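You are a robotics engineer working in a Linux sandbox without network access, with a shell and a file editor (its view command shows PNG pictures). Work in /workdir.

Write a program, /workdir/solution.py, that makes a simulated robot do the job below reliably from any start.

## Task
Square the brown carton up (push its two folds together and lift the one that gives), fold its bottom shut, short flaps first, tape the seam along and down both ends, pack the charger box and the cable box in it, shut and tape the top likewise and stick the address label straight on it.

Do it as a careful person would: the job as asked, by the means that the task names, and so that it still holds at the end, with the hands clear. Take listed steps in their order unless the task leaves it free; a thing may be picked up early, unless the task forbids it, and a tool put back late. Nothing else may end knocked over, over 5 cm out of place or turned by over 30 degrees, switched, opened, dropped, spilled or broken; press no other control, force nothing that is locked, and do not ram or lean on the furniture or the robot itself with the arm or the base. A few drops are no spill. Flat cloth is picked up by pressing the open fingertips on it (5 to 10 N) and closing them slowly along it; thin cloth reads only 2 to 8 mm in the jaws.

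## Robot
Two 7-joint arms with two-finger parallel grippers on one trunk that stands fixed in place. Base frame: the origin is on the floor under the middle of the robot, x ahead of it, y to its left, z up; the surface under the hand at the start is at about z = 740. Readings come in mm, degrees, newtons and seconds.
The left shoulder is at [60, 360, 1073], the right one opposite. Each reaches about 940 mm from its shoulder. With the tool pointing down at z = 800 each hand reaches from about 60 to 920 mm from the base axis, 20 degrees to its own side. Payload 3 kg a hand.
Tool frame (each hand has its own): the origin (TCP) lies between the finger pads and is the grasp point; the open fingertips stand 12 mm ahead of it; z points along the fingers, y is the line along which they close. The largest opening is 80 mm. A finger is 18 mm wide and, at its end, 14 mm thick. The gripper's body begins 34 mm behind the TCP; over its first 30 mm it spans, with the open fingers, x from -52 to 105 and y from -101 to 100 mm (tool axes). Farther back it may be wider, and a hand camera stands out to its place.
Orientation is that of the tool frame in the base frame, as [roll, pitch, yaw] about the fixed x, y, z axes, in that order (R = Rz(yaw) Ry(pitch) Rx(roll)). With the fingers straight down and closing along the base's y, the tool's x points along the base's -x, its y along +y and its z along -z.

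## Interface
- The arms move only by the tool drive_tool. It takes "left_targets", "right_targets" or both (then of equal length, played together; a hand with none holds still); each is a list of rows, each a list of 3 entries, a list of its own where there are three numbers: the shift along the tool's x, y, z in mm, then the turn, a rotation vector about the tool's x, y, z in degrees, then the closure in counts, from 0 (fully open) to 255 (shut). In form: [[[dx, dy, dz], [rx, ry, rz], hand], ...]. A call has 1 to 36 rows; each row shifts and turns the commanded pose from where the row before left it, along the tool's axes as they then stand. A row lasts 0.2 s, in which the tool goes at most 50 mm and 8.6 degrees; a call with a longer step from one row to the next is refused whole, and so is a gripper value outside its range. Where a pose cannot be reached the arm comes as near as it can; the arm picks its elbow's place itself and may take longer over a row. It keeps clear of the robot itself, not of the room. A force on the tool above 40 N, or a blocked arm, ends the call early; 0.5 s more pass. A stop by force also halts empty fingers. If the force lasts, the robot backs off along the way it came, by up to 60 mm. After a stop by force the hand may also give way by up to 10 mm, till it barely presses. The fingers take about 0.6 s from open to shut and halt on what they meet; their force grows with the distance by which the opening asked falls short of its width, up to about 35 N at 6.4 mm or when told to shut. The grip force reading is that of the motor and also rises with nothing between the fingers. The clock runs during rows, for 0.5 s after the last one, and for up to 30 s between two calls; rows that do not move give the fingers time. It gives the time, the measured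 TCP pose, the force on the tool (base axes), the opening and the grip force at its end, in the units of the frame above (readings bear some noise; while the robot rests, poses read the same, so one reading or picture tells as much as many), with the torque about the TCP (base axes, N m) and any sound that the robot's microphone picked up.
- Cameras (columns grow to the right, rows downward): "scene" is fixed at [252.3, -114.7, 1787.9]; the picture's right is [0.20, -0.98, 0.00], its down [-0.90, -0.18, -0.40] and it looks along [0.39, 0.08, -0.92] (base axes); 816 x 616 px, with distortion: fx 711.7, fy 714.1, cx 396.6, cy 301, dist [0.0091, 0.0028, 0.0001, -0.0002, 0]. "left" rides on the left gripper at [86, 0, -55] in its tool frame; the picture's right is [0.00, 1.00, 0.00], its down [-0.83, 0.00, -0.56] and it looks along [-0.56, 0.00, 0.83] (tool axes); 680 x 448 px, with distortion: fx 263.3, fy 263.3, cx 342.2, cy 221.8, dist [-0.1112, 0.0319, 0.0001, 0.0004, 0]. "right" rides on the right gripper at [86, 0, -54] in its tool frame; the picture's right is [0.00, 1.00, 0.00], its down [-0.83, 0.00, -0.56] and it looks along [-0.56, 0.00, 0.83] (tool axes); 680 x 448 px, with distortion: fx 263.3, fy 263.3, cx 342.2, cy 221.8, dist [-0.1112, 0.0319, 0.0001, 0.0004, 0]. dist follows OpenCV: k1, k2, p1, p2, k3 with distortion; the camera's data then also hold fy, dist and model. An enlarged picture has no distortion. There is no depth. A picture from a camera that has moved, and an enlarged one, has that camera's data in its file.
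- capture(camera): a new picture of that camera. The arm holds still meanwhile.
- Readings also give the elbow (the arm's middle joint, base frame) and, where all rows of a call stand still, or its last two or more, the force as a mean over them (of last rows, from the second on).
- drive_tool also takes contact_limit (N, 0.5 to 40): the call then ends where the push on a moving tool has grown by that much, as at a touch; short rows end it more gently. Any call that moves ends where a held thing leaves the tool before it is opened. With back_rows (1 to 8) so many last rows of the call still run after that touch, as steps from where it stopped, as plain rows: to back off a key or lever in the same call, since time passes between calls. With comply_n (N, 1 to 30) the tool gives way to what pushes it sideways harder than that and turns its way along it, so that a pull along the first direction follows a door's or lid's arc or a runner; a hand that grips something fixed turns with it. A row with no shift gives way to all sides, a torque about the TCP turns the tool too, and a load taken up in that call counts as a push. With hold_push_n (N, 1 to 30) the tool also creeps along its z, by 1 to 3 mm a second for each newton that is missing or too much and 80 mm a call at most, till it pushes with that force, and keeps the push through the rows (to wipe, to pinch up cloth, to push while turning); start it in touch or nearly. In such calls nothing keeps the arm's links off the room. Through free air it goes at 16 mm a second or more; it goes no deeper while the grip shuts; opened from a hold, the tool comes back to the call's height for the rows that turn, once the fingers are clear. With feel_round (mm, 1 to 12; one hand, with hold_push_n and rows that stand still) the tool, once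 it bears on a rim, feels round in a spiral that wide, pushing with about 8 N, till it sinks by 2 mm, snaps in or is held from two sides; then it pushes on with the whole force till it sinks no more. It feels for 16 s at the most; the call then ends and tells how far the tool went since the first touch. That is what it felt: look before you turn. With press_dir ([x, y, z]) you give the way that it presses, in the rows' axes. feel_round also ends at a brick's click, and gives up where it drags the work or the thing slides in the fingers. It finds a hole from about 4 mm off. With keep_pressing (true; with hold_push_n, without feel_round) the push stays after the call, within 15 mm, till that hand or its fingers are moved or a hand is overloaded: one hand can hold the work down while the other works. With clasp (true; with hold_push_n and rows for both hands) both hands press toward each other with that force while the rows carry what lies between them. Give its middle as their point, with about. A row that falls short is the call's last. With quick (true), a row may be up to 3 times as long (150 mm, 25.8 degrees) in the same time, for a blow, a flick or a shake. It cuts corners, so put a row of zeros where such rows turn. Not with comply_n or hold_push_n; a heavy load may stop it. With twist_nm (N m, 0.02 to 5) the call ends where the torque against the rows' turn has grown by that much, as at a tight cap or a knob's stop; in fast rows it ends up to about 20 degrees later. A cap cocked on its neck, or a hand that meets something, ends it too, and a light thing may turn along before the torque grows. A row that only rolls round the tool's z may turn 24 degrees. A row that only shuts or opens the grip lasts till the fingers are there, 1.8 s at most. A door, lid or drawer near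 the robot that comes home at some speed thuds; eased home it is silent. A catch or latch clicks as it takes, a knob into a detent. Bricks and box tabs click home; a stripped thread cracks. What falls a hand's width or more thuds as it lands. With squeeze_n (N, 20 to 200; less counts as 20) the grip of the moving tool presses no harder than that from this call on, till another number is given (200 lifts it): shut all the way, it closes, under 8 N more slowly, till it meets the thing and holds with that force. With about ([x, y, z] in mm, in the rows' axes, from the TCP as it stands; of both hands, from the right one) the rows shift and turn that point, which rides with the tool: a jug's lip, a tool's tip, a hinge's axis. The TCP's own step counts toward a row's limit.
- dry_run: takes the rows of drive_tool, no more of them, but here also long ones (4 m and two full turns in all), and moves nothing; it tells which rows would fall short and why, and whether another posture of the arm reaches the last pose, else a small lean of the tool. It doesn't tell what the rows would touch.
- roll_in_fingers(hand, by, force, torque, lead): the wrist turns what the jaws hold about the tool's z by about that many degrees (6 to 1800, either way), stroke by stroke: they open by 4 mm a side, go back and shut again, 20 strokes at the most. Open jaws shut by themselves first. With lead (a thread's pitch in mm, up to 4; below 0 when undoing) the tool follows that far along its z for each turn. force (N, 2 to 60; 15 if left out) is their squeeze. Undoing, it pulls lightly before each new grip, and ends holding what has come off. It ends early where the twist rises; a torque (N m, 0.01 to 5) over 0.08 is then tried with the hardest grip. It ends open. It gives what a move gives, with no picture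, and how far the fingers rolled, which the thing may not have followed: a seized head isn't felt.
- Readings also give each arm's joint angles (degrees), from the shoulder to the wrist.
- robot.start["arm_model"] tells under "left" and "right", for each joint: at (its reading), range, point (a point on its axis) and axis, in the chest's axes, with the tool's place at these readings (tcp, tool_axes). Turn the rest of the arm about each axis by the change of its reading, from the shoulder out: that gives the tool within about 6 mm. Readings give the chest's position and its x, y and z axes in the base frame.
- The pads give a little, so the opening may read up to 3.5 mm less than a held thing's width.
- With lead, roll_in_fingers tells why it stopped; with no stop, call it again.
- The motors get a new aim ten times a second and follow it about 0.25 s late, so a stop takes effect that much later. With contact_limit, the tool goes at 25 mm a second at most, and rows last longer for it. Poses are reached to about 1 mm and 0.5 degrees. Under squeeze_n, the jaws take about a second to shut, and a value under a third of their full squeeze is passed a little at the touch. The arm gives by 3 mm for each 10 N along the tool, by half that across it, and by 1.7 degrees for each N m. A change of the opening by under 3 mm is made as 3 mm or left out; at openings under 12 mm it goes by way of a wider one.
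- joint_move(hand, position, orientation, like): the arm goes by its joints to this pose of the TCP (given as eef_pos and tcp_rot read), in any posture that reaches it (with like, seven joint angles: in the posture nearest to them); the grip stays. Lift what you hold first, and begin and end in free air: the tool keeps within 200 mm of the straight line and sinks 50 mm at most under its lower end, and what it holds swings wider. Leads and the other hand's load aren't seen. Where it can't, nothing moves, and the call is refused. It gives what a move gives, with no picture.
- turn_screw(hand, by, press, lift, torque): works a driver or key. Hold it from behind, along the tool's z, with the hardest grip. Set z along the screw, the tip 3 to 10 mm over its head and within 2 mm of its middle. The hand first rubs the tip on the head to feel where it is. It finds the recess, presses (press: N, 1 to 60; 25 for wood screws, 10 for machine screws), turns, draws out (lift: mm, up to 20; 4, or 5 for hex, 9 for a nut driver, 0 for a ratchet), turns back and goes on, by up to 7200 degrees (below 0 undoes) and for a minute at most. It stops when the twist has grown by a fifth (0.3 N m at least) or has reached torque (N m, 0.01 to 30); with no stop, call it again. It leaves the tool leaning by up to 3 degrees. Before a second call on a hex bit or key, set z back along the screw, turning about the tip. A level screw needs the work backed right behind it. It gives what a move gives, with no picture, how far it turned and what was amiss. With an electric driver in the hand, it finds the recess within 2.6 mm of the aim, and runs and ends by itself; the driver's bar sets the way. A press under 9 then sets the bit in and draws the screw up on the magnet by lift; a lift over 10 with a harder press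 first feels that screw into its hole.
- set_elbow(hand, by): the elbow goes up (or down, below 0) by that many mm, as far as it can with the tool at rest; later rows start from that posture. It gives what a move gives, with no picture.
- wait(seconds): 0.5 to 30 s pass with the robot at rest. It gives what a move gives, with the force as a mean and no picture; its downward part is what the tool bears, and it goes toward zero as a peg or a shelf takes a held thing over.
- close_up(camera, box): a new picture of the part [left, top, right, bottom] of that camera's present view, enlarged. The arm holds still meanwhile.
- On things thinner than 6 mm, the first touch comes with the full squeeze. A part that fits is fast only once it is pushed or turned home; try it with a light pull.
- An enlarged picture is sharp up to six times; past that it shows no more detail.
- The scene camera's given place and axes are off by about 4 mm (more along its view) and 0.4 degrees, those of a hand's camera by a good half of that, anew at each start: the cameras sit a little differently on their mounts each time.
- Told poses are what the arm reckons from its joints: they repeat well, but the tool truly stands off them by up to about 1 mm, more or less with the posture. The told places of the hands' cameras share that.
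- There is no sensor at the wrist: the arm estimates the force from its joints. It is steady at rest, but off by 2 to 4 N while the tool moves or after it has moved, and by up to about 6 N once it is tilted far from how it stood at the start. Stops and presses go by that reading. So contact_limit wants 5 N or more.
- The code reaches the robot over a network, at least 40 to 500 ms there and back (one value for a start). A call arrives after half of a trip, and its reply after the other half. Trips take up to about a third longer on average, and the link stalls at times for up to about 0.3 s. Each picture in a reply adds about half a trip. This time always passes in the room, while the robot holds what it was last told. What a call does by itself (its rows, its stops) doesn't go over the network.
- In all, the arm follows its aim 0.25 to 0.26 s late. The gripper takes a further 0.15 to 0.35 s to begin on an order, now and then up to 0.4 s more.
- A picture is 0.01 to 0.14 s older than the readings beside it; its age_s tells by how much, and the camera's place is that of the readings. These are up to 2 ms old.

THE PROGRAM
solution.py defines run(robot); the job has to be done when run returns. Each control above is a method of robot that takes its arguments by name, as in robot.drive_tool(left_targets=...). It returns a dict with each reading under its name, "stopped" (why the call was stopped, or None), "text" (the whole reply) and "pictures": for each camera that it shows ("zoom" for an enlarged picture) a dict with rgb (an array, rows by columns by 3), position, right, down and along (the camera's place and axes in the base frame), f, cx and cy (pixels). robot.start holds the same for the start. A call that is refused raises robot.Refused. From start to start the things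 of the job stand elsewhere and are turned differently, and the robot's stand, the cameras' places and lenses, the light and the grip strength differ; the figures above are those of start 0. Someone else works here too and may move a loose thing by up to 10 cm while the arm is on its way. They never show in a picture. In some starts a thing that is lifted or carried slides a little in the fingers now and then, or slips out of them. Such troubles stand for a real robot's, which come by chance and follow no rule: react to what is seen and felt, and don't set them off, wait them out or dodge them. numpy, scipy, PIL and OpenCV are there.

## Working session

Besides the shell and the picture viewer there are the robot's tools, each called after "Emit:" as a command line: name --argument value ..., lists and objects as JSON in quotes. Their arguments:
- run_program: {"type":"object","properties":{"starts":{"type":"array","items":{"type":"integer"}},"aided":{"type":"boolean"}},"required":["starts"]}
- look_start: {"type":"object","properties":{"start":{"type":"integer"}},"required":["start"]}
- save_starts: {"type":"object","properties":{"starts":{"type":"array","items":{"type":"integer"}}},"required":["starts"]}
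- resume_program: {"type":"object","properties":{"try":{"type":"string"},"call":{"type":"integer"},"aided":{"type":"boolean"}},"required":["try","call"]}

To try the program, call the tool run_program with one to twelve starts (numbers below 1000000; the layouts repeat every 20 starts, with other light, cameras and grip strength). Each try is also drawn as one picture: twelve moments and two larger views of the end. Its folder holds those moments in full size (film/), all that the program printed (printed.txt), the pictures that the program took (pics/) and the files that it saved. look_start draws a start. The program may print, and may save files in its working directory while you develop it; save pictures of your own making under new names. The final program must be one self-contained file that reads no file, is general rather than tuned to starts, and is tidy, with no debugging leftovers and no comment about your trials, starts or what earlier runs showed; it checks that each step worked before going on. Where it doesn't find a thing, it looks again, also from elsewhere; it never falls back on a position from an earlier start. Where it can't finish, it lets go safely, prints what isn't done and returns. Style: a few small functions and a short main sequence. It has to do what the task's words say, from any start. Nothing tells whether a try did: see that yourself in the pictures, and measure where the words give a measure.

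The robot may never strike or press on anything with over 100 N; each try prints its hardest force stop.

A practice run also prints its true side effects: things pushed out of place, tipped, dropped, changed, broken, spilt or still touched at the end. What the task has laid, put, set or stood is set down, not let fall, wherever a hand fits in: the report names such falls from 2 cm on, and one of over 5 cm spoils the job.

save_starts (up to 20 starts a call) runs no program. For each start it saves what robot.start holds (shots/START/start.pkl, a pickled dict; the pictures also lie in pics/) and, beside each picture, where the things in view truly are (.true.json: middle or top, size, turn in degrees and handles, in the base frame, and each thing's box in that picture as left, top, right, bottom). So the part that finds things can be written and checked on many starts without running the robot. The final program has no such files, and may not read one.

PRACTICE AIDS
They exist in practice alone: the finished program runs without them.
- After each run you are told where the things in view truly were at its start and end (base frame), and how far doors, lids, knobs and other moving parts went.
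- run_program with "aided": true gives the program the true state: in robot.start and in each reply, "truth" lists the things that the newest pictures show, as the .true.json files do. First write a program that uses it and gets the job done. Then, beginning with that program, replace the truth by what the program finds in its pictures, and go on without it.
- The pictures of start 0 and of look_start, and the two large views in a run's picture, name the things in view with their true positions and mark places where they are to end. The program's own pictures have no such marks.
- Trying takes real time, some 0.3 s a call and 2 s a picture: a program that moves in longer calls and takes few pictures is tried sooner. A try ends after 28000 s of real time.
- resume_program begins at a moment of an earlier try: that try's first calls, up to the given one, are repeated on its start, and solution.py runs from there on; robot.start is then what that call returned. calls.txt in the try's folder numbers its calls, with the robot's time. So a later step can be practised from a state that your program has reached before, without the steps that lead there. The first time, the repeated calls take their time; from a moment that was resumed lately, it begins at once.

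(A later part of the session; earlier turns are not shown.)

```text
truly, at the end (base frame, mm): brown carton middle [541.0, 37.0, 861.0], turned 173.0 degrees; charger box middle [549.0, 244.0, 758.0], turned 90.0 degrees; brown carton inside top [532.0, -34.0, 906.0], turned 173.0 degrees; cable box middle [422.0, 245.0, 753.0], turned 90.0 degrees; address label middle [840.0, 136.0, 815.0], turned -78.0 degrees; brown carton back bottom flap middle [524.0, -70.0, 912.0], turned to 90.8 degrees (shut 90.0, open 0.0); brown carton back wall middle [519.0, -105.0, 861.0], turned to 91.4 degrees (shut 90.0, open 0.0); brown carton front bottom flap middle [536.0, 1.0, 912.0], turned to 90.5 degrees (shut 90.0, open 0.0); brown carton right bottom flap middle [464.0, -26.0, 903.0], turned to 98.3 degrees (shut 90.0, open 0.0); brown carton left bottom flap middle [596.0, -42.0, 905.0], turned to 94.5 degrees (shut 90.0, open 0.0); brown carton right wall middle [429.0, -21.0, 861.0], turned to 88.6 degrees (shut 90.0, open 0.0); brown carton back top flap middle [519.0, -105.0, 775.0], turned to 1.0 degrees (shut 90.0, open 0.0)
truly, parts that move: brown carton back top flap turns from 90 (shut) to 0 (open) degrees: 0 at the start, -0.7 to 2 on the way, 1 at the end; brown carton back wall turns from 90 (shut) to 0 (open) degrees: 178 at the start, 45 to 178 on the way, 91.4 at the end; brown carton front top flap turns from 90 (shut) to 0 (open) degrees: 0 at the start, -0.9 to 1.9 on the way, 0.2 at the end; brown carton back bottom flap turns from 90 (shut) to 0 (open) degrees: 0 at the start, -58.7 to 90.8 on the way, 90.8 at the end; brown carton left top flap turns from 90 (shut) to 0 (open) degrees: 0 at the start, 0 to 5.6 on the way, 0.7 at the end; brown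 carton right bottom flap turns from 90 (shut) to 0 (open) degrees: -0 at the start, -0 to 159.1 on the way, 98.3 at the end; brown carton left wall turns from 90 (shut) to 0 (open) degrees: 2 at the start, 2 to 135 on the way, 88.6 at the end; brown carton front bottom flap turns from 90 (shut) to 0 (open) degrees: 0 at the start, -60.4 to 90.6 on the way, 90.5 at the end
shut_and_tape: practice drop
shut_and_tape: the fingers do not get round the tape gun
shut_and_tape: the right hand cannot reach
shut_and_tape: practice drop
DONE

start 340: the program ran to its end; ended at 1409 s after 531 calls; force stops 0; side effects: none; picture: runs/072_start340/film.png
truly, at the start (base frame, mm): charger box middle [569.0, 279.0, 758.0], turned 1.0 degrees; brown carton inside top [663.0, 0.0, 813.0], turned -174.0 degrees; cable box middle [619.0, 157.0, 753.0], turned -54.0 degrees; address label middle [745.0, 169.0, 815.0], turned -89.0 degrees; brown carton left top flap middle [706.0, -123.0, 748.0], turned to 0.0 degrees (shut 90.0, open 0.0); brown carton front top flap middle [676.0, -130.0, 742.0], turned to 0.0 degrees (shut 90.0, open 0.0); brown carton back top flap middle [537.0, -145.0, 751.0], turned to 0.0 degrees (shut 90.0, open 0.0); brown carton back bottom flap middle [520.0, 27.0, 751.0], turned to 0.0 degrees (shut 90.0, open 0.0); red tape gun middle [570.0, -416.0, 769.0], turned 28.0 degrees; leaflet middle [925.0, -284.0, 873.0], turned -84.0 degrees; brown carton left wall middle [698.0, -41.0, 748.0], turned to 2.0 degrees (shut 90.0, open 0.0); brown carton back wall middle [528.0, -59.0, 751.0], turned to 178.0 degrees (shut 90.0, open 0.0); brown carton front bottom flap middle [659.0, 41.0, 742.0], turned to 0.0 degrees (shut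 90.0, open 0.0); label feeder middle [771.0, 170.0, 777.0], turned -89.0 degrees; brown carton left bottom flap middle [689.0, 41.0, 748.0], turned to 0.0 degrees (shut 90.0, open 0.0)
truly, at the end (base frame, mm): brown carton middle [540.0, 37.0, 861.0], turned 173.0 degrees; charger box middle [424.0, 244.0, 758.0], turned 90.0 degrees; brown carton inside top [531.0, -34.0, 906.0], turned 173.0 degrees; cable box middle [550.0, 244.0, 753.0], turned -90.0 degrees; address label middle [745.0, 169.0, 815.0], turned -89.0 degrees; brown carton back bottom flap middle [520.0, -69.0, 911.0], turned to 90.4 degrees (shut 90.0, open 0.0); brown carton back wall middle [516.0, -105.0, 861.0], turned to 92.7 degrees (shut 90.0, open 0.0); red tape gun middle [577.0, -404.0, 769.0], turned 31.0 degrees; brown carton front bottom flap middle [535.0, 1.0, 912.0], turned to 90.4 degrees (shut 90.0, open 0.0); brown carton right bottom flap middle [462.0, -27.0, 908.0], turned to 90.4 degrees (shut 90.0, open 0.0); brown carton left bottom flap middle [594.0, -41.0, 908.0], turned to 90.4 degrees (shut 90.0, open 0.0); brown carton right wall middle [427.0, -21.0, 861.0], turned to 87.3 degrees (shut 90.0, open 0.0)
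truly, parts that move: brown carton left top flap turns from 90 (shut) to 0 (open) degrees: 0 at the start, 0 to 7.5 on the way, 0.9 at the end; brown carton front top flap turns from 90 (shut) to 0 (open) degrees: 0 at the start, -1.4 to 10.7 on the way, 6 at the end; brown carton back top flap turns from 90 (shut) to 0 (open) degrees: 0 at the start, -0.9 to 19.3 on the way, 8.1 at the end; brown carton back bottom flap turns from 90 (shut) to 0 (open) degrees: 0 at the start, -58 to 90.4 on the way, 90.4 at the end; brown carton left wall turns from 90 (shut) to 0 (open) degrees: 2 at the start, 2 to 135 on the way, 87.3 at the end; brown carton back wall turns from 90 (shut) to 0 (open) degrees: 178 at the start, 45 to 178 on the way, 92.7 at the end; brown carton front bottom flap turns from 90 (shut) to 0 (open) degrees: 0 at the start, -57.9 to 90.4 on the way, 90.4 at the end; brown carton left bottom flap turns from 90 (shut) to 0 (open) degrees: 0 at the start, 0 to 154 on the way, 90.4 at the end
check_cameras: the carton does not follow the fingers
shut_and_tape: practice drop
shut_and_tape: practice drop
shut_and_tape: the right hand cannot reach
DONE

start 341: the program ran to its end; ended at 990 s after 395 calls; force stops 7, the hardest at 54 N; side effects: none; picture: runs/072_start341/film.png
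truly, at the start (base frame, mm): brown carton middle [629.0, -120.0, 742.0], turned -107.0 degrees; charger box middle [653.0, 102.0, 758.0], turned -41.0 degrees; brown carton inside top [586.0, -107.0, 813.0], turned -107.0 degrees; cable box middle [709.0, 241.0, 753.0], turned -124.0 degrees; address label middle [876.0, 153.0, 815.0], turned -79.0 degrees; brown carton back wall middle [589.0, -254.0, 751.0], turned to 178.0 degrees (shut 90.0, open 0.0); brown carton back bottom flap middle [506.0, -229.0, 751.0], turned to 0.0 degrees (shut 90.0, open 0.0); brown carton back top flap middle [671.0, -279.0, 751.0], turned to 0.0 degrees (shut 90.0, open 0.0); brown carton left wall middle [637.0, -91.0, 748.0], turned to 2.0 degrees (shut 90.0, open 0.0); brown carton front bottom flap middle [546.0, -95.0, 742.0], turned to 0.0 degrees (shut 90.0, open 0.0); brown carton front top flap middle [711.0, -145.0, 742.0], turned to 0.0 degrees (shut 90.0, open 0.0); brown carton left bottom flap middle [558.0, -68.0, 748.0], turned to 0.0 degrees (shut 90.0, open 0.0); brown carton left top flap middle [716.0, -115.0, 748.0], turned to 0.0 degrees (shut 90.0, open 0.0); red tape gun middle [646.0, -484.0, 769.0], turned 7.0 degrees; leaflet middle [979.0, -169.0, 873.0], turned -91.0 degrees
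truly, at the end (base frame, mm): brown carton middle [532.0, 46.0, 861.0], turned 170.0 degrees; charger box middle [426.0, 245.0, 758.0], turned -90.0 degrees; brown carton inside top [520.0, -25.0, 906.0], turned 170.0 degrees; cable box middle [548.0, 245.0, 753.0], turned -90.0 degrees; address label middle [876.0, 153.0, 815.0], turned -79.0 degrees; brown carton front bottom flap middle [527.0, 20.0, 936.0], turned to 47.7 degrees (shut 90.0, open 0.0); brown carton back bottom flap middle [515.0, -61.0, 912.0], turned to 90.4 degrees (shut 90.0, open 0.0); red tape gun middle [621.0, -65.0, 990.0], turned 167.0 degrees; brown carton back wall middle [509.0, -96.0, 861.0], turned to 89.4 degrees (shut 90.0, open 0.0); brown carton right bottom flap middle [455.0, -14.0, 907.0], turned to 91.4 degrees (shut 90.0, open 0.0); brown carton right wall middle [420.0, -9.0, 861.0], turned to 90.6 degrees (shut 90.0, open 0.0); brown carton left bottom flap middle [586.0, -37.0, 907.0], turned to 91.9 degrees (shut 90.0, open 0.0)
truly, parts that move: brown carton back wall turns from 90 (shut) to 0 (open) degrees: 178 at the start, 45 to 178 on the way, 89.4 at the end; brown carton back bottom flap turns from 90 (shut) to 0 (open) degrees: 0 at the start, -56.2 to 91.1 on the way, 90.4 at the end; brown carton back top flap turns from 90 (shut) to 0 (open) degrees: 0 at the start, -1.2 to 7.9 on the way, 5.6 at the end; brown carton left wall turns from 90 (shut) to 0 (open) degrees: 2 at the start, 2 to 135 on the way, 90.6 at the end; brown carton front bottom flap turns from 90 (shut) to 0 (open) degrees: 0 at the start, -62 to 89.6 on the way, 47.7 at the end; brown carton front top flap turns from 90 (shut) to 0 (open) degrees: 0 at the start, 0 to 6.8 on the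 way, 6.8 at the end; brown carton left bottom flap turns from 90 (shut) to 0 (open) degrees: 0 at the start, 0 to 155.1 on the way, 91.9 at the end; brown carton left top flap turns from 90 (shut) to 0 (open) degrees: 0 at the start, 0 to 7.3 on the way, 0.9 at the end
shut_and_tape: practice drop
shut_and_tape: practice drop
shut_and_tape: stopped in row 3 (right hand): the force on the tool passed its limit at 40 N (the readings are from after the stop); the commanded pose is now the measured one
shut_and_tape: stopped in row 3 (right hand): the force on the tool passed its limit at 52 N (the readings are from after the stop); the commanded pose is now the measured one
shut_and_tape: stopped in row 3 (right hand): the force on the tool passed its limit at 50 N (the readings are from after the stop); the commanded pose is now the measured one
shut_and_tape: stopped in row 3 (right hand): the force on the tool passed its limit at 52 N (the readings are from after the stop); the commanded pose is now the measured one
shut_and_tape: stopped in row 3 (right hand): the force on the tool passed its limit at 49 N (the readings are from after the stop); the commanded pose is now the measured one
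shut_and_tape: stopped in row 3 (right hand): the force on the tool passed its limit at 54 N (the readings are from after the stop); the commanded pose is now the measured one
shut_and_tape: stopped in row 3 (right hand): the force on the tool passed its limit at 51 N (the readings are from after the stop); the commanded pose is now the measured one
GAVE UP shutting and taping the bottom

start 342: the program ran to its end; ended at 2001 s after 751 calls; force stops 0; side effects: none; picture: runs/072_start342/film.png
truly, at the start (base frame, mm): brown carton middle [507.0, -219.0, 742.0], turned -149.0 degrees; charger box middle [693.0, -116.0, 758.0], turned -159.0 degrees; brown carton inside top [484.0, -181.0, 813.0], turned -149.0 degrees; cable box middle [649.0, 62.0, 753.0], turned 147.0 degrees; address label middle [775.0, 77.0, 815.0], turned -97.0 degrees; brown carton back wall middle [388.0, -292.0, 751.0], turned to 178.0 degrees (shut 90.0, open 0.0); brown carton back top flap middle [432.0, -366.0, 751.0], turned to 0.0 degrees (shut 90.0, open 0.0); brown carton right wall middle [362.0, -308.0, 744.0], turned to 2.0 degrees (shut 90.0, open 0.0); brown carton right top flap middle [405.0, -378.0, 744.0], turned to -0.0 degrees (shut 90.0, open 0.0); brown carton back bottom flap middle [343.0, -218.0, 751.0], turned to 0.0 degrees (shut 90.0, open 0.0); brown carton right bottom flap middle [319.0, -237.0, 744.0], turned to -0.0 degrees (shut 90.0, open 0.0); brown carton front top flap middle [552.0, -293.0, 742.0], turned to 0.0 degrees (shut 90.0, open 0.0); brown carton left wall middle [533.0, -204.0, 748.0], turned to 2.0 degrees (shut 90.0, open 0.0); brown carton left top flap middle [576.0, -274.0, 748.0], turned to 0.0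 degrees (shut 90.0, open 0.0); brown carton front bottom flap middle [462.0, -146.0, 742.0], turned to 0.0 degrees (shut 90.0, open 0.0); brown carton left bottom flap middle [490.0, -133.0, 748.0], turned to 0.0 degrees (shut 90.0, open 0.0)
truly, at the end (base frame, mm): brown carton middle [561.0, 47.0, 861.0], turned 171.0 degrees; charger box middle [551.0, 246.0, 758.0], turned -90.0 degrees; brown carton inside top [549.0, -24.0, 906.0], turned 171.0 degrees; cable box middle [428.0, 245.0, 753.0], turned 90.0 degrees; address label middle [775.0, 77.0, 815.0], turned -97.0 degrees; brown carton back bottom flap middle [542.0, -60.0, 911.0], turned to 90.9 degrees (shut 90.0, open 0.0); brown carton back wall middle [536.0, -95.0, 861.0], turned to 90.5 degrees (shut 90.0, open 0.0); brown carton front bottom flap middle [555.0, 12.0, 911.0], turned to 90.5 degrees (shut 90.0, open 0.0); brown carton right bottom flap middle [483.0, -13.0, 903.0], turned to 98.7 degrees (shut 90.0, open 0.0); brown carton right wall middle [448.0, -8.0, 861.0], turned to 89.5 degrees (shut 90.0, open 0.0); brown carton left bottom flap middle [614.0, -35.0, 903.0], turned to 97.2 degrees (shut 90.0, open 0.0)
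truly, parts that move: brown carton back wall turns from 90 (shut) to 0 (open) degrees: 178 at the start, 45 to 178 on the way, 90.5 at the end; brown carton back top flap turns from 90 (shut) to 0 (open) degrees: 0 at the start, -10.5 to 12.3 on the way, 0.6 at the end; brown carton right wall turns from 90 (shut) to 0 (open) degrees: 2 at the start, 2 to 135 on the way, 89.5 at the end; brown carton right top flap turns from 90 (shut) to 0 (open) degrees: -0 at the start, -0 to 0.8 on the way, 0.5 at the end; brown carton back bottom flap turns from 90 (shut) to 0 (open) degrees: 0 at the start, -58.8 to 91.2 on the way, 90.9 at the end; brown carton right bottom flap turns from 90 (shut) to 0 (open) degrees: -0 at the start, -0 to 153.2 on the way, 98.7 at the end; brown carton front top flap turns from 90 (shut) to 0 (open) degrees: 0 at the start, 0 to 19.3 on the way, 8.5 at the end; brown carton left wall turns from 90 (shut) to 0 (open) degrees: 2 at the start, 2 to 135 on the way, 89.5 at the end
shut_and_tape: practice drop
shut_and_tape: the fingers do not get round the tape gun
shut_and_tape: practice drop
shut_and_tape: the tape gun is not in the jaws
shut_and_tape: the tape does not cover the seam and both ends
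shut_and_tape: the tape does not cover the seam and both ends
shut_and_tape: the tape does not cover the seam and both ends
shut_and_tape: the tape does not cover the seam and both ends
shut_and_tape: the tape does not cover the seam and both ends
GAVE UP shutting and taping the bottom

start 343: the program ran to its end; ended at 1023 s after 435 calls; force stops 0; side effects: none; picture: runs/072_start343/film.png
truly, at the start (base frame, mm): brown carton middle [657.0, -208.0, 742.0], turned -108.0 degrees; charger box middle [616.0, 23.0, 758.0], turned 47.0 degrees; brown carton inside top [615.0, -194.0, 813.0], turned -108.0 degrees; cable box middle [456.0, 166.0, 753.0], turned 154.0 degrees; address label middle [795.0, 63.0, 815.0], turned -104.0 degrees; brown carton back bottom flap middle [531.0, -314.0, 751.0], turned to 0.0 degrees (shut 90.0, open 0.0); brown carton right bottom flap middle [525.0, -344.0, 744.0], turned to -0.0 degrees (shut 90.0, open 0.0); brown carton back wall middle [613.0, -341.0, 751.0], turned to 178.0 degrees (shut 90.0, open 0.0); brown carton front bottom flap middle [575.0, -181.0, 742.0], turned to 0.0 degrees (shut 90.0, open 0.0); brown carton right wall middle [603.0, -370.0, 744.0], turned to 2.0 degrees (shut 90.0, open 0.0); brown carton left bottom flap middle [588.0, -154.0, 748.0], turned to 0.0 degrees (shut 90.0, open 0.0); brown carton left wall middle [666.0, -180.0, 748.0], turned to 2.0 degrees (shut 90.0, open 0.0); brown carton back top flap middle [695.0, -368.0, 751.0], turned to 0.0 degrees (shut 90.0, open 0.0); brown carton right top flap middle [682.0, -396.0, 744.0], turned to -0.0 degrees (shut 90.0, open 0.0); brown carton front top flap middle [739.0, -235.0, 742.0], turned to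 0.0 degrees (shut 90.0, open 0.0); brown carton left top flap middle [745.0, -206.0, 748.0], turned to 0.0 degrees (shut 90.0, open 0.0)
truly, at the end (base frame, mm): brown carton middle [500.0, 156.0, 861.0], turned 173.0 degrees; charger box middle [555.0, 244.0, 758.0], turned 90.0 degrees; brown carton inside top [491.0, 85.0, 906.0], turned 173.0 degrees; cable box middle [426.0, 245.0, 753.0], turned 90.0 degrees; address label middle [795.0, 63.0, 815.0], turned -104.0 degrees; brown carton front bottom flap middle [497.0, 128.0, 935.0], turned to 50.5 degrees (shut 90.0, open 0.0); brown carton right bottom flap middle [422.0, 92.0, 908.0], turned to 90.0 degrees (shut 90.0, open 0.0); brown carton back bottom flap middle [479.0, 42.0, 934.0], turned to 52.6 degrees (shut 90.0, open 0.0); brown carton right wall middle [387.0, 98.0, 861.0], turned to 87.2 degrees (shut 90.0, open 0.0); brown carton left bottom flap middle [554.0, 78.0, 909.0], turned to 89.1 degrees (shut 90.0, open 0.0); brown carton left wall middle [589.0, 72.0, 861.0], turned to 87.2 degrees (shut 90.0, open 0.0); brown carton back wall middle [475.0, 14.0, 861.0], turned to 92.8 degrees (shut 90.0, open 0.0); brown carton right top flap middle [387.0, 98.0, 779.0], turned to 0.8 degrees (shut 90.0, open 0.0)
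truly, parts that move: brown carton back bottom flap turns from 90 (shut) to 0 (open) degrees: 0 at the start, -57.1 to 90.4 on the way, 52.6 at the end; brown carton right bottom flap turns from 90 (shut) to 0 (open) degrees: -0 at the start, -0 to 156.8 on the way, 90 at the end; brown carton back wall turns from 90 (shut) to 0 (open) degrees: 178 at the start, 45 to 178 on the way, 92.8 at the end; brown carton front bottom flap turns from 90 (shut) to 0 (open) degrees: 0 at the start, -61.5 to 89.5 on the way, 50.5 at the end; brown carton right wall turns from 90 (shut) to 0 (open) degrees: 2 at the start, 2 to 135 on the way, 87.2 at the end; brown carton left bottom flap turns from 90 (shut) to 0 (open) degrees: 0 at the start, 0 to 153.8 on the way, 89.1 at the end; brown carton left wall turns from 90 (shut) to 0 (open) degrees: 2 at the start, 2 to 135 on the way, 87.2 at the end; brown carton back top flap turns from 90 (shut) to 0 (open) degrees: 0 at the start, -1 to 10.5 on the way, -0.6 at the end
shut_and_tape: practice drop
shut_and_tape: practice drop
shut_and_tape: nothing of the kind "gun" is to be seen
shut_and_tape: nothing of the kind "gun" is to be seen
shut_and_tape: the right hand cannot reach
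shut_and_tape: the right hand cannot reach
shut_and_tape: the right hand cannot reach
shut_and_tape: the right hand cannot reach
shut_and_tape: the right hand cannot reach
GAVE UP shutting and taping the bottom

start 344: the program ran to its end; ended at 941 s after 434 calls; force stops 0; side effects: none; picture: runs/072_start344/film.png
truly, at the start (base frame, mm): brown carton middle [517.0, -236.0, 742.0], turned -34.0 degrees; charger box middle [738.0, -102.0, 758.0], turned -131.0 degrees; brown carton inside top [493.0, -274.0, 813.0], turned -34.0 degrees; cable box middle [573.0, 122.0, 753.0], turned -129.0 degrees; address label middle [810.0, 75.0, 815.0], turned -72.0 degrees; brown carton back bottom flap middle [586.0, -386.0, 751.0], turned to 0.0 degrees (shut 90.0, open 0.0); brown carton back wall middle [634.0, -314.0, 751.0], turned to 178.0 degrees (shut 90.0, open 0.0); brown carton front bottom flap middle [470.0, -308.0, 742.0], turned to 0.0 degrees (shut 90.0, open 0.0); brown carton left bottom flap middle [447.0, -289.0, 748.0], turned to 0.0 degrees (shut 90.0, open 0.0); red tape gun middle [579.0, -603.0, 769.0], turned 37.0 degrees; brown carton left wall middle [492.0, -220.0, 748.0], turned to 2.0 degrees (shut 90.0, open 0.0); brown carton back top flap middle [682.0, -242.0, 751.0], turned to 0.0 degrees (shut 90.0, open 0.0); brown carton front top flap middle [565.0, -164.0, 742.0], turned to 0.0 degrees (shut 90.0, open 0.0); brown carton left top flap middle [538.0, -151.0, 748.0], turned to 0.0 degrees (shut 90.0, open 0.0); leaflet middle [912.0, -320.0, 873.0], turned -92.0 degrees; label feeder middle [834.0, 83.0, 777.0], turned -72.0 degrees
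truly, at the end (base frame, mm): brown carton middle [526.0, 45.0, 861.0], turned 170.0 degrees; charger box middle [550.0, 245.0, 758.0], turned -91.0 degrees; brown carton inside top [514.0, -26.0, 906.0], turned 170.0 degrees; cable box middle [426.0, 245.0, 753.0], turned -90.0 degrees; address label middle [810.0, 75.0, 815.0], turned -72.0 degrees; brown carton back bottom flap middle [500.0, -67.0, 934.0], turned to 53.0 degrees (shut 90.0, open 0.0); brown carton front bottom flap middle [521.0, 18.0, 934.0], turned to 51.3 degrees (shut 90.0, open 0.0); brown carton back wall middle [495.0, -95.0, 861.0], turned to 92.8 degrees (shut 90.0, open 0.0); brown carton right bottom flap middle [445.0, -15.0, 908.0], turned to 90.0 degrees (shut 90.0, open 0.0); brown carton right wall middle [410.0, -8.0, 861.0], turned to 87.2 degrees (shut 90.0, open 0.0); brown carton left bottom flap middle [576.0, -35.0, 908.0], turned to 89.6 degrees (shut 90.0, open 0.0)
truly, parts that move: brown carton back bottom flap turns from 90 (shut) to 0 (open) degrees: 0 at the start, -56.8 to 90.5 on the way, 53 at the end; brown carton back wall turns from 90 (shut) to 0 (open) degrees: 178 at the start, 45 to 178 on the way, 92.8 at the end; brown carton front bottom flap turns from 90 (shut) to 0 (open) degrees: 0 at the start, -59.9 to 89.8 on the way, 51.3 at the end; brown carton left bottom flap turns from 90 (shut) to 0 (open) degrees: 0 at the start, 0 to 155.9 on the way, 89.6 at the end; brown carton left wall turns from 90 (shut) to 0 (open) degrees: 2 at the start, 2 to 135 on the way, 87.2 at the end; brown carton back top flap turns from 90 (shut) to 0 (open) degrees: 0 at the start, -0.9 to 15.9 on the way, 2.3 at the end; brown carton front top flap turns from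 90 (shut) to 0 (open) degrees: 0 at the start, -1 to 1.7 on the way, 1.5 at the end; brown carton left top flap turns from 90 (shut) to 0 (open) degrees: 0 at the start, 0 to 0.4 on the way, 0.4 at the end
shut_and_tape: practice drop
shut_and_tape: stopped in row 6 (right hand): the held thing left the tool; the commanded pose is now the measured one
shut_and_tape: practice drop
shut_and_tape: the right hand cannot reach
shut_and_tape: the right hand cannot reach
shut_and_tape: the right hand cannot reach
shut_and_tape: the right hand cannot reach
shut_and_tape: the right hand cannot reach
shut_and_tape: the right hand cannot reach
GAVE UP shutting and taping the bottom

start 345: the program ran to its end; ended at 1130 s after 512 calls; force stops 0; side effects: none; picture: runs/072_start345/film.png
truly, at the start (base frame, mm): brown carton middle [612.0, -93.0, 742.0], turned -103.0 degrees; charger box middle [717.0, 146.0, 758.0], turned 157.0 degrees; brown carton inside top [568.0, -83.0, 813.0], turned -103.0 degrees; cable box middle [605.0, 235.0, 753.0], turned -81.0 degrees; address label middle [857.0, 233.0, 815.0], turned -69.0 degrees; brown carton back wall middle [580.0, -229.0, 751.0], turned to 178.0 degrees (shut 90.0, open 0.0); brown carton back top flap middle [664.0, -249.0, 751.0], turned to 0.0 degrees (shut 90.0, open 0.0); brown carton right wall middle [573.0, -259.0, 744.0], turned to 2.0 degrees (shut 90.0, open 0.0); brown carton right top flap middle [654.0, -277.0, 744.0], turned to -0.0 degrees (shut 90.0, open 0.0); brown carton left wall middle [618.0, -64.0, 748.0], turned to 2.0 degrees (shut 90.0, open 0.0); brown carton back bottom flap middle [496.0, -210.0, 751.0], turned to 0.0 degrees (shut 90.0, open 0.0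); brown carton front top flap middle [696.0, -112.0, 742.0], turned to 0.0 degrees (shut 90.0, open 0.0); brown carton left top flap middle [699.0, -82.0, 748.0], turned to 0.0 degrees (shut 90.0, open 0.0); brown carton right bottom flap middle [493.0, -240.0, 744.0], turned to -0.0 degrees (shut 90.0, open 0.0); brown carton front bottom flap middle [528.0, -73.0, 742.0], turned to 0.0 degrees (shut 90.0, open 0.0); brown carton left bottom flap middle [538.0, -45.0, 748.0], turned to 0.0 degrees (shut 90.0, open 0.0)
truly, at the end (base frame, mm): brown carton middle [535.0, 42.0, 861.0], turned 174.0 degrees; charger box middle [552.0, 244.0, 758.0], turned 90.0 degrees; brown carton inside top [528.0, -29.0, 906.0], turned 174.0 degrees; cable box middle [424.0, 245.0, 753.0], turned -90.0 degrees; address label middle [857.0, 233.0, 815.0], turned -69.0 degrees; brown carton back bottom flap middle [522.0, -65.0, 912.0], turned to 90.6 degrees (shut 90.0, open 0.0); brown carton back wall middle [518.0, -101.0, 861.0], turned to 91.3 degrees (shut 90.0, open 0.0); brown carton front bottom flap middle [532.0, 7.0, 913.0], turned to 88.9 degrees (shut 90.0, open 0.0); brown carton right bottom flap middle [461.0, -23.0, 905.0], turned to 94.4 degrees (shut 90.0, open 0.0); brown carton right wall middle [425.0, -19.0, 861.0], turned to 88.7 degrees (shut 90.0, open 0.0); brown carton left bottom flap middle [593.0, -35.0, 907.0], turned to 92.6 degrees (shut 90.0, open 0.0)
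truly, parts that move: brown carton back wall turns from 90 (shut) to 0 (open) degrees: 178 at the start, 45 to 178 on the way, 91.3 at the end; brown carton back top flap turns from 90 (shut) to 0 (open) degrees: 0 at the start, -1.7 to 12.9 on the way, 1.2 at the end; brown carton right wall turns from 90 (shut) to 0 (open) degrees: 2 at the start, 2 to 135 on the way, 88.7 at the end; brown carton right top flap turns from 90 (shut) to 0 (open) degrees: -0 at the start, -0 to -0 on the way, -0 at the end; brown carton left wall turns from 90 (shut) to 0 (open) degrees: 2 at the start, 2 to 135 on the way, 88.7 at the end; brown carton back bottom flap turns from 90 (shut) to 0 (open) degrees: 0 at the start, -55.7 to 90.7 on the way, 90.6 at the end; brown carton front top flap turns from 90 (shut) to 0 (open) degrees: 0 at the start, -1.2 to 1.8 on the way, -0.6 at the end; brown carton left top flap turns from 90 (shut) to 0 (open) degrees: 0 at the start, -0.4 to 0 on the way, -0.3 at the end
shut_and_tape: practice drop
shut_and_tape: practice drop
shut_and_tape: there is nothing to press on
shut_and_tape: there is nothing to press on
DONE
```

```bash
cd /workdir; cp dev/sol_dev.py solution.py
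sed -n '/== 1 /,/== 3 /p' runs/072_start337/log.txt | sed -E 's/ T\[[^]]*\]//g; s/ q\[[^]]*\]//g' | cut -c1-130 | sed -n '/HITCH/,$p' | head -42; echo; sed -n '/== 3 /,/== 4 /p' runs/072_start340/log.txt | grep -E "^@|HITCH|bear r" | head -24
```

```text
HITCH ['park_box:672', 'pick_box:619', 'move:192'] stopped in row 4 (left hand): the held thing left the tool; the commanded pose 
#39 t67 back_off:278 R[430,-380,1130] F[-3,0,-1] o80.1 g0
#40 t68 withdraw:271 R[430,-380,1120] F[-1,-2,0] o80.1 g0
#41 t70 back_off:276 L[741,92,860] F[0,1,-1] o20.1 g0
#42 t72 back_off:278 L[741,92,1020] F[-1,0,0] o20.1 g0
#43 t75 withdraw:271 L[431,329,1120] F[-2,0,1] o20.1 g0
#44 t78 look:1386 L[430,179,1220] F[-1,1,0] o20.1 g0
@45 t78 l charger 729,95,0,0 iou 0.84
#46 t79 look:1386 L[430,180,1215] F[-2,0,0] o20.1 g0
@47 t79 l cable 423,244,1,0 iou 0.97
#48 t85 look:1386 L[691,96,971] F[-2,1,0] o20.1 g0
@49 t85 l charger 734,96,3,0 iou 0.98
#50 t87 pick_box:611 L[734,96,872] F[-1,1,2] o76.2 g0
#51 t88 pick_box:612 L[735,96,821] F[0,1,0] o76.2 g0
#52 t91 pick_box:612 L[735,96,771] F[0,0,0] o76.2 g0
  lower left -> 0.0
?53 confirm pick_box charger 18532 4932 ratio 3.76
#54 t93 pick_box:615 L[735,96,771] F[0,0,0] o50.7 g32
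#55 t95 pick_box:619 L[735,96,860] F[-1,0,-1] o50.7 g32
#56 t98 set_box_down:624 L[550,244,860] F[-1,2,-1] o50.7 g32
#57 t100 set_box_down:625 L[550,245,800] F[-1,0,-1] o50.7 g32
#58 t102 set_box_down:625 L[551,245,771] F[0,2,1] o50.7 g32 stopped in row 6 (left hand): the force on the tool changed by as much
  lower left -> 1.2
#59 t104 set_box_down:627 L[550,245,771] F[0,2,2] o67.8 g0
#60 t105 set_box_down:628 L[549,245,859] F[-1,2,-2] o67.8 g0
#61 t106 park_box:674 R[430,-380,1120] F[-1,-2,0] o80.1 g0
#62 t107 look:1386 L[545,245,974] F[-2,1,-1] o67.8 g0
@63 t107 l charger 552,245,-180,0 iou 0.95
#64 t110 park_box:678 L[429,329,1119] F[-1,1,-1] o67.8 g0
== 3 setting up the cameras @64

@48 t101 r flat 599,-47,-174 iou 0.97
  bear right -> 1.82
@57 t128 r flat 472,-110,-136 iou 0.97
  bear right -> 0.0
@64 t148 r flat 472,-112,-124 iou 0.97
  bear right -> 0.0
@71 t168 r flat 472,-111,-118 iou 0.97
  bear right -> 0.0
@78 t187 r flat 470,-110,-113 iou 0.97
  bear right -> 1.23
@86 t209 r flat 470,-110,-111 iou 0.97
  bear right -> 0.0
@93 t228 r flat 470,-110,-110 iou 0.97
  bear right -> 1.12
HITCH ['check_cameras:766', 'bring:762'] the carton does not follow the fingers
@107 t266 r flat 470,-110,-109 iou 0.97
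@110 t275 l flat 470,-115,-109 iou 0.98
@112 t280 l flat 469,-115,-109 iou 0.98
@115 t288 r flat 469,-114,-109 iou 0.97
@117 t292 r flat 470,-109,-109 iou 0.97
```

```bash
cd /workdir; sed -n '/== 2 /,/HITCH/p' runs/072_start337/log.txt | cut -c1-210 | tail -12; grep -l "let fall" runs/*/printed.txt 2>/dev/null | head; cat runs/072_start337/printed.txt | head -5 | cut -c1-300; for f in runs/0[67]*/log.txt; do grep -H -B1 "HITCH.*_box.*held thing" $f | grep -v HITCH | sed -E 's/ T\[[^]]*\]//g; s/ q\[[^]]*\]//g; s/runs.//; s/.log.txt//' | cut -c1-130; done
```

```text
#28 t50 look:1386 L[430,179,1215] F[-2,0,1] T[-0.2,-0.2,0.0] o63.6 g0 q[6,-28,15,124,7,83,19]
@29 t50 l cable 422,244,1,0 iou 0.97
#30 t54 look:1386 L[695,91,971] F[-1,1,-1] T[-0.2,0.0,-0.1] o63.6 g0 q[9,27,17,100,-16,47,34]
@31 t54 l charger 741,92,5,0 iou 0.98
#32 t56 pick_box:611 L[741,92,871] F[-1,1,2] T[-0.1,0.0,0.1] o75.6 g0 q[10,47,15,80,-13,55,33]
#33 t58 pick_box:612 L[741,92,820] F[-3,1,0] T[-0.2,-0.1,-0.1] o75.6 g0 q[11,52,14,79,-14,51,33]
#34 t60 pick_box:612 L[741,92,770] F[-1,-2,0] T[0.0,-0.0,-0.1] o75.6 g0 q[12,57,12,77,-14,47,34]
  lower left -> 0.0
?35 confirm pick_box charger 19228 4527 ratio 4.25
#36 t63 pick_box:615 L[741,92,770] F[0,-1,1] T[0.0,0.0,-0.1] o50.7 g32 q[12,57,12,77,-14,48,34]
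#37 t64 pick_box:619 L[741,92,860] F[0,1,-1] T[-0.2,-0.0,-0.1] o40.8 g0 q[11,48,14,80,-13,54,33] stopped in row 4 (left hand): the held thing left the tool; the commanded pose is now the measured one
HITCH ['park_box:672', 'pick_box:619', 'move:192'] stopped in row 4 (left hand): the held thing left the tool; the commanded pose is now the measured one
park_box: stopped in row 4 (left hand): the held thing left the tool; the commanded pose is now the measured one
shut_and_tape: practice drop
shut_and_tape: nothing of the kind "gun" is to be seen
shut_and_tape: nothing of the kind "gun" is to be seen
shut_and_tape: nothing of the kind "gun" is to be seen
060_start201-#30 t51 pick_box:578 L[570,66,860] F[-1,0,-1] o40.6 g0 stopped in row 4 (left hand): the held thing left the tool; th
060_start209-#30 t49 set_box_down:583 L[577,107,860] F[1,0,-2] o8.8 g0 stopped in row 1 (left hand): the held thing left the tool;
064_start212-#244 t568 pack_box:676 L[583,242,1018] F[0,-1,1] o40.9 g0 heard: thud stopped in row 4 (left hand): the held thing le
065_start215-#245 t582 pick_box:598 L[579,247,868] F[2,0,-2] o12.8 g0 stopped in row 4 (left hand): the held thing left the tool; 
065_start219-#239 t530 pack_box:678 L[585,244,1010] F[-1,-1,0] o0.0 g25 stopped in row 4 (left hand): the held thing left the tool
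065_start231-#13 t23 set_box_down:603 L[461,166,860] F[2,-1,0] o4.3 g0 stopped in row 4 (left hand): the held thing left the tool;
067_start215-#32 t55 set_box_down:610 L[550,244,800] F[2,1,-1] o0.0 g22 stopped in row 1 (left hand): the held thing left the tool
--
067_start215-#48 t87 pick_box:604 L[553,243,856] F[-1,-1,-1] o26.2 g0 stopped in row 4 (left hand): the held thing left the tool; 
067_start225-#12 t25 pick_box:604 L[605,236,850] F[0,-1,0] o36.6 g0 stopped in row 4 (left hand): the held thing left the tool; th
067_start231-#263 t623 set_box_down:609 L[545,114,1008] F[2,0,1] o0.0 g2 heard: thud stopped in row 4 (left hand): the held thing 
068_start309-#52 t90 set_box_down:615 L[550,244,860] F[-1,0,0] o40.9 g0 stopped in row 6 (left hand): the held thing left the tool
069_start319-#16 t29 pick_box:611 L[563,226,849] F[0,-1,-1] o7.0 g0 stopped in row 4 (left hand): the held thing left the tool; th
070_start401-#295 t682 pick_box:612 L[447,243,856] F[0,0,-2] o36.7 g0 stopped in row 4 (left hand): the held thing left the tool; 
070_start403-#38 t62 set_box_down:617 L[566,192,860] F[-1,0,0] o0.0 g15 heard: thud stopped in row 5 (left hand): the held thing l
071_start335-#40 t65 set_box_down:623 L[550,245,799] F[0,-2,0] o0.0 g11 stopped in row 1 (left hand): the held thing left the tool
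072_start337-#37 t64 pick_box:619 L[741,92,860] F[0,1,-1] o40.8 g0 stopped in row 4 (left hand): the held thing left the tool; the
```

```bash
cd /workdir; for s in 338 343 344 336 339 330; do echo == $s; grep -E "DROP|HITCH|^@.* gun|short by" runs/072_start$s/log.txt | sed -E 's/ F\[.* q\[[^]]*\]//; s/right hand out of reach, approached as far as the arm can//; s/.shut_and_tape:[0-9]+., //' | cut -c1-150 | awk '/cannot reach/{c++} {a[NR]=$0} c==1 && !d {for(i=(NR>6?NR-6:1);i<=NR;i++) print a[i]; d=1}'; done
```

```text
== 338
@147 t324 r gun 719,-436,-2,0 iou 0.94
DROP 76 ['lay_tape'] [ 751.  -70. 1059.]
HITCH ['lay_tape:1197', 'roll:1182'] practice drop
@173 t378 r gun 796,-16,103,0 iou 0.94
@191 t415 r gun 794,-16,102,0 iou 0.91
#192 t420 drag:745 R[775,18,928] : row 4 (row 4: the arm is stretched; short by 15.0 mm and 1.0 degrees)
HITCH ['recover_gun:1135', 'bring:760'] the right hand cannot reach
== 343
HITCH ['recover_gun:1135', 'bring:757'] nothing of the kind "gun" is to be seen
@347 t816 r gun NONE
@352 t831 r gun NONE
@354 t833 r gun 883,-76,-174,0 iou 0.82
@356 t841 r gun 866,-72,152,90 iou 0.16
#357 t846 grip_gun:1018 R[858,-78,971] : row 4 (row 4: the arm is stretched; short by 24.0 mm and 4.0 degrees)
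HITCH ['recover_gun:1135', 'bring:760'] the right hand cannot reach
== 344
@354 t780 r gun 1110,48,5,0 iou 0.78
#355 t786 look:1386 R[810,-76,1130] : row 9 (row 9: the arm is stretched; short by 12.0 mm and 0.0 degrees)
@356 t786 r gun 851,-31,-158,90 iou 0.08
@358 t790 r gun 865,-40,-153,90 iou 0.08
#359 t794 grip_gun:1018 R[858,-34,964] : row 4 (row 4: the arm is stretched; short by 18.0 mm and 3.0 degrees)
#360 t795 tip_gun:1093 R[850,-42,957] : row 3 (row 3: joint 4 at its end (1 is at the shoulder); short by 2.0 mm and 0.0 degrees)
HITCH ['recover_gun:1135', 'bring:760'] the right hand cannot reach
== 336
@298 t700 r gun 784,-233,94,90 iou 0.14
@300 t706 r gun 779,-229,96,90 iou 0.15
HITCH ['recover_gun:1135', 'bring:760'] the fingers do not get round the tape gun
@312 t735 r gun 712,-343,103,90 iou 0.18
@314 t740 r gun 713,-334,102,90 iou 0.13
#322 t763 tip_gun:1103 R[648,-418,947] : row 12 (row 12: the arm is stretched; short by 15.0 mm and 0.0 degrees)
HITCH ['recover_gun:1135', 'bring:760'] the right hand cannot reach
== 339
@178 t401 r gun 826,-164,99,90 iou 0.14
@180 t405 r gun 822,-164,102,90 iou 0.17
HITCH ['recover_gun:1135', 'bring:760'] the fingers do not get round the tape gun
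@191 t430 r gun 763,-273,106,90 iou 0.17
@193 t435 r gun 763,-268,105,90 iou 0.15
#201 t458 tip_gun:1103 R[646,-411,930] : row 11 (row 11: the arm is stretched; short by 15.0 mm and 0.0 degrees)
HITCH ['recover_gun:1135', 'bring:760'] the right hand cannot reach
== 330
@298 t811 r gun 544,-410,18,180 iou 0.59
@308 t833 r gun 545,-410,-0,180 iou 0.58
HITCH ['recover_gun:1137', 'flip_gun:1118'] stopped in row 13 (right hand): the held thing left the tool; the commanded pose is now the measured one
@322 t868 r gun 504,-372,-21,90 iou 0.16
@324 t875 r gun 511,-371,-20,90 iou 0.17
#332 t899 tip_gun:1103 R[486,-489,889] : row 8 (row 8: joint 6, 7 at its end (1 is at the shoulder); short by 16.0 mm and 1.0 degrees)
HITCH ['recover_gun:1135', 'bring:760'] the right hand cannot reach
```

```bash
cd /workdir/dev; ls; wc -l p/*.py; cat build.sh; cat p/4_main.py
```

```text
aik.py
build.sh
col.py
e1.py
e2.py
e3.py
e4.py
e4_flaps.py
e4_tape.py
e5.py
e_056.py
e_056b.py
e_056c.py
e_057.py
e_057b.py
e_057c.py
e_057d.py
ed.py
geo.py
gfit.py
kin.py
lay.py
lg.sh
lib.py
lib0.py
looks.py
mk.py
mock.py
mock2.py
mont.py
p
p_bak_054
p_bak_055
p_bak_057
p_bak_059
p_bak_060
p_bak_065
p_bak_067
p_bak_069
res.sh
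showpk.py
sol_070_dev.py
sol_dev.py
sq.py
st.py
t1.py
t10.py
t11.py
t12.py
t13.py
t14.py
t15.py
t16.py
t17.py
t18.py
t19.py
t2.py
t20.py
t21.py
t22.py
t23.py
t24.py
t25.py
t26.py
t27.py
t28.py
t29.py
t3.py
t30.py
t31.py
t32.py
t33.py
t34.py
t35.py
t36.py
t37.py
t38.py
t39.py
t4.py
t5.py
t6.py
t7.py
t8.py
t9.py
t9.txt
tops.py
vshow.py
vtest.py
  291 p/1_base.py
  311 p/2_see.py
   58 p/2_truth.py
  701 p/3_steps.py
   46 p/4_main.py
   83 p/5_dev.py
    0 p/6_peek.py
   83 p/7_all.py
   50 p/x1.py
   50 p/x1_keep.py
   20 p/x2.py
   42 p/x3.py
   26 p/x4.py
   26 p/x5.py
   33 p/x6.py
   41 p/x7.py
   31 p/x8.py
   31 p/x9.py
 1923 total
#!/bin/bash
# build.sh [main file] [dev file]
cd /workdir/dev/p
cat 5_dev.py 6_peek.py > 7_all.py
cat 1_base.py 2_see.py 3_steps.py ${1:-4_main.py} ${2-7_all.py} > /workdir/solution.py
python -m py_compile /workdir/solution.py && wc -l /workdir/solution.py


# ---------------------------------------------------------------- the job

def attempt(arms, step, *details):
    """Does a step and tells whether it worked; after a hitch the hands draw back and it starts over."""
    for _ in range(9):
        try:
            step(arms, *details)
            return True
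        except (Hitch, arms.robot.Refused) as hitch:
            print(f'{step.__name__}: {hitch}')
            arms.withdraw()
    return False


JOB = [
    ('finding the things', survey),
    ('moving one box out of the way', park_box),
    ('moving the other box out of the way', park_box),
    ('setting up the cameras', check_cameras),
    ('squaring the carton', square_up),
    ('standing it bottom up', stand_bottom_up),
    ('opening the long bottom flaps', spread_flaps, BOTTOM_UP, True),
    ('folding the short bottom flaps', fold_short_flaps, BOTTOM_UP),
    ('turning it for the tape', swing, BOTTOM_UP, TAPE_STATION),
    ('shutting and taping the bottom', shut_and_tape, BOTTOM_UP),
    ('turning the carton over', turn_over),
    ('opening the long top flaps', spread_flaps, TOP_UP, True),
    ('turning it for packing', swing, TOP_UP, FLAP_STATION),
    ('opening the short top flaps', spread_flaps, TOP_UP, False),
    ('packing the charger box', pack_box, 'charger'),
    ('packing the cable box', pack_box, 'cable', 'charger'),
    ('folding the short top flaps', fold_short_flaps, TOP_UP),
    ('turning it for the tape again', swing, TOP_UP, TAPE_STATION),
    ('shutting and taping the top', shut_and_tape, TOP_UP),
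    ('sticking the label on', stick_label)]


def run(robot):
    arms, seen = Arms(robot), {}
    for number, (_, step, *details) in enumerate(JOB):
        if not attempt(arms, step, seen, *details):
            print('Not done: ' + ', '.join(name for name, *_ in JOB[number:]) + '.')
            return
    print('The carton is packed, taped and labelled.')
```

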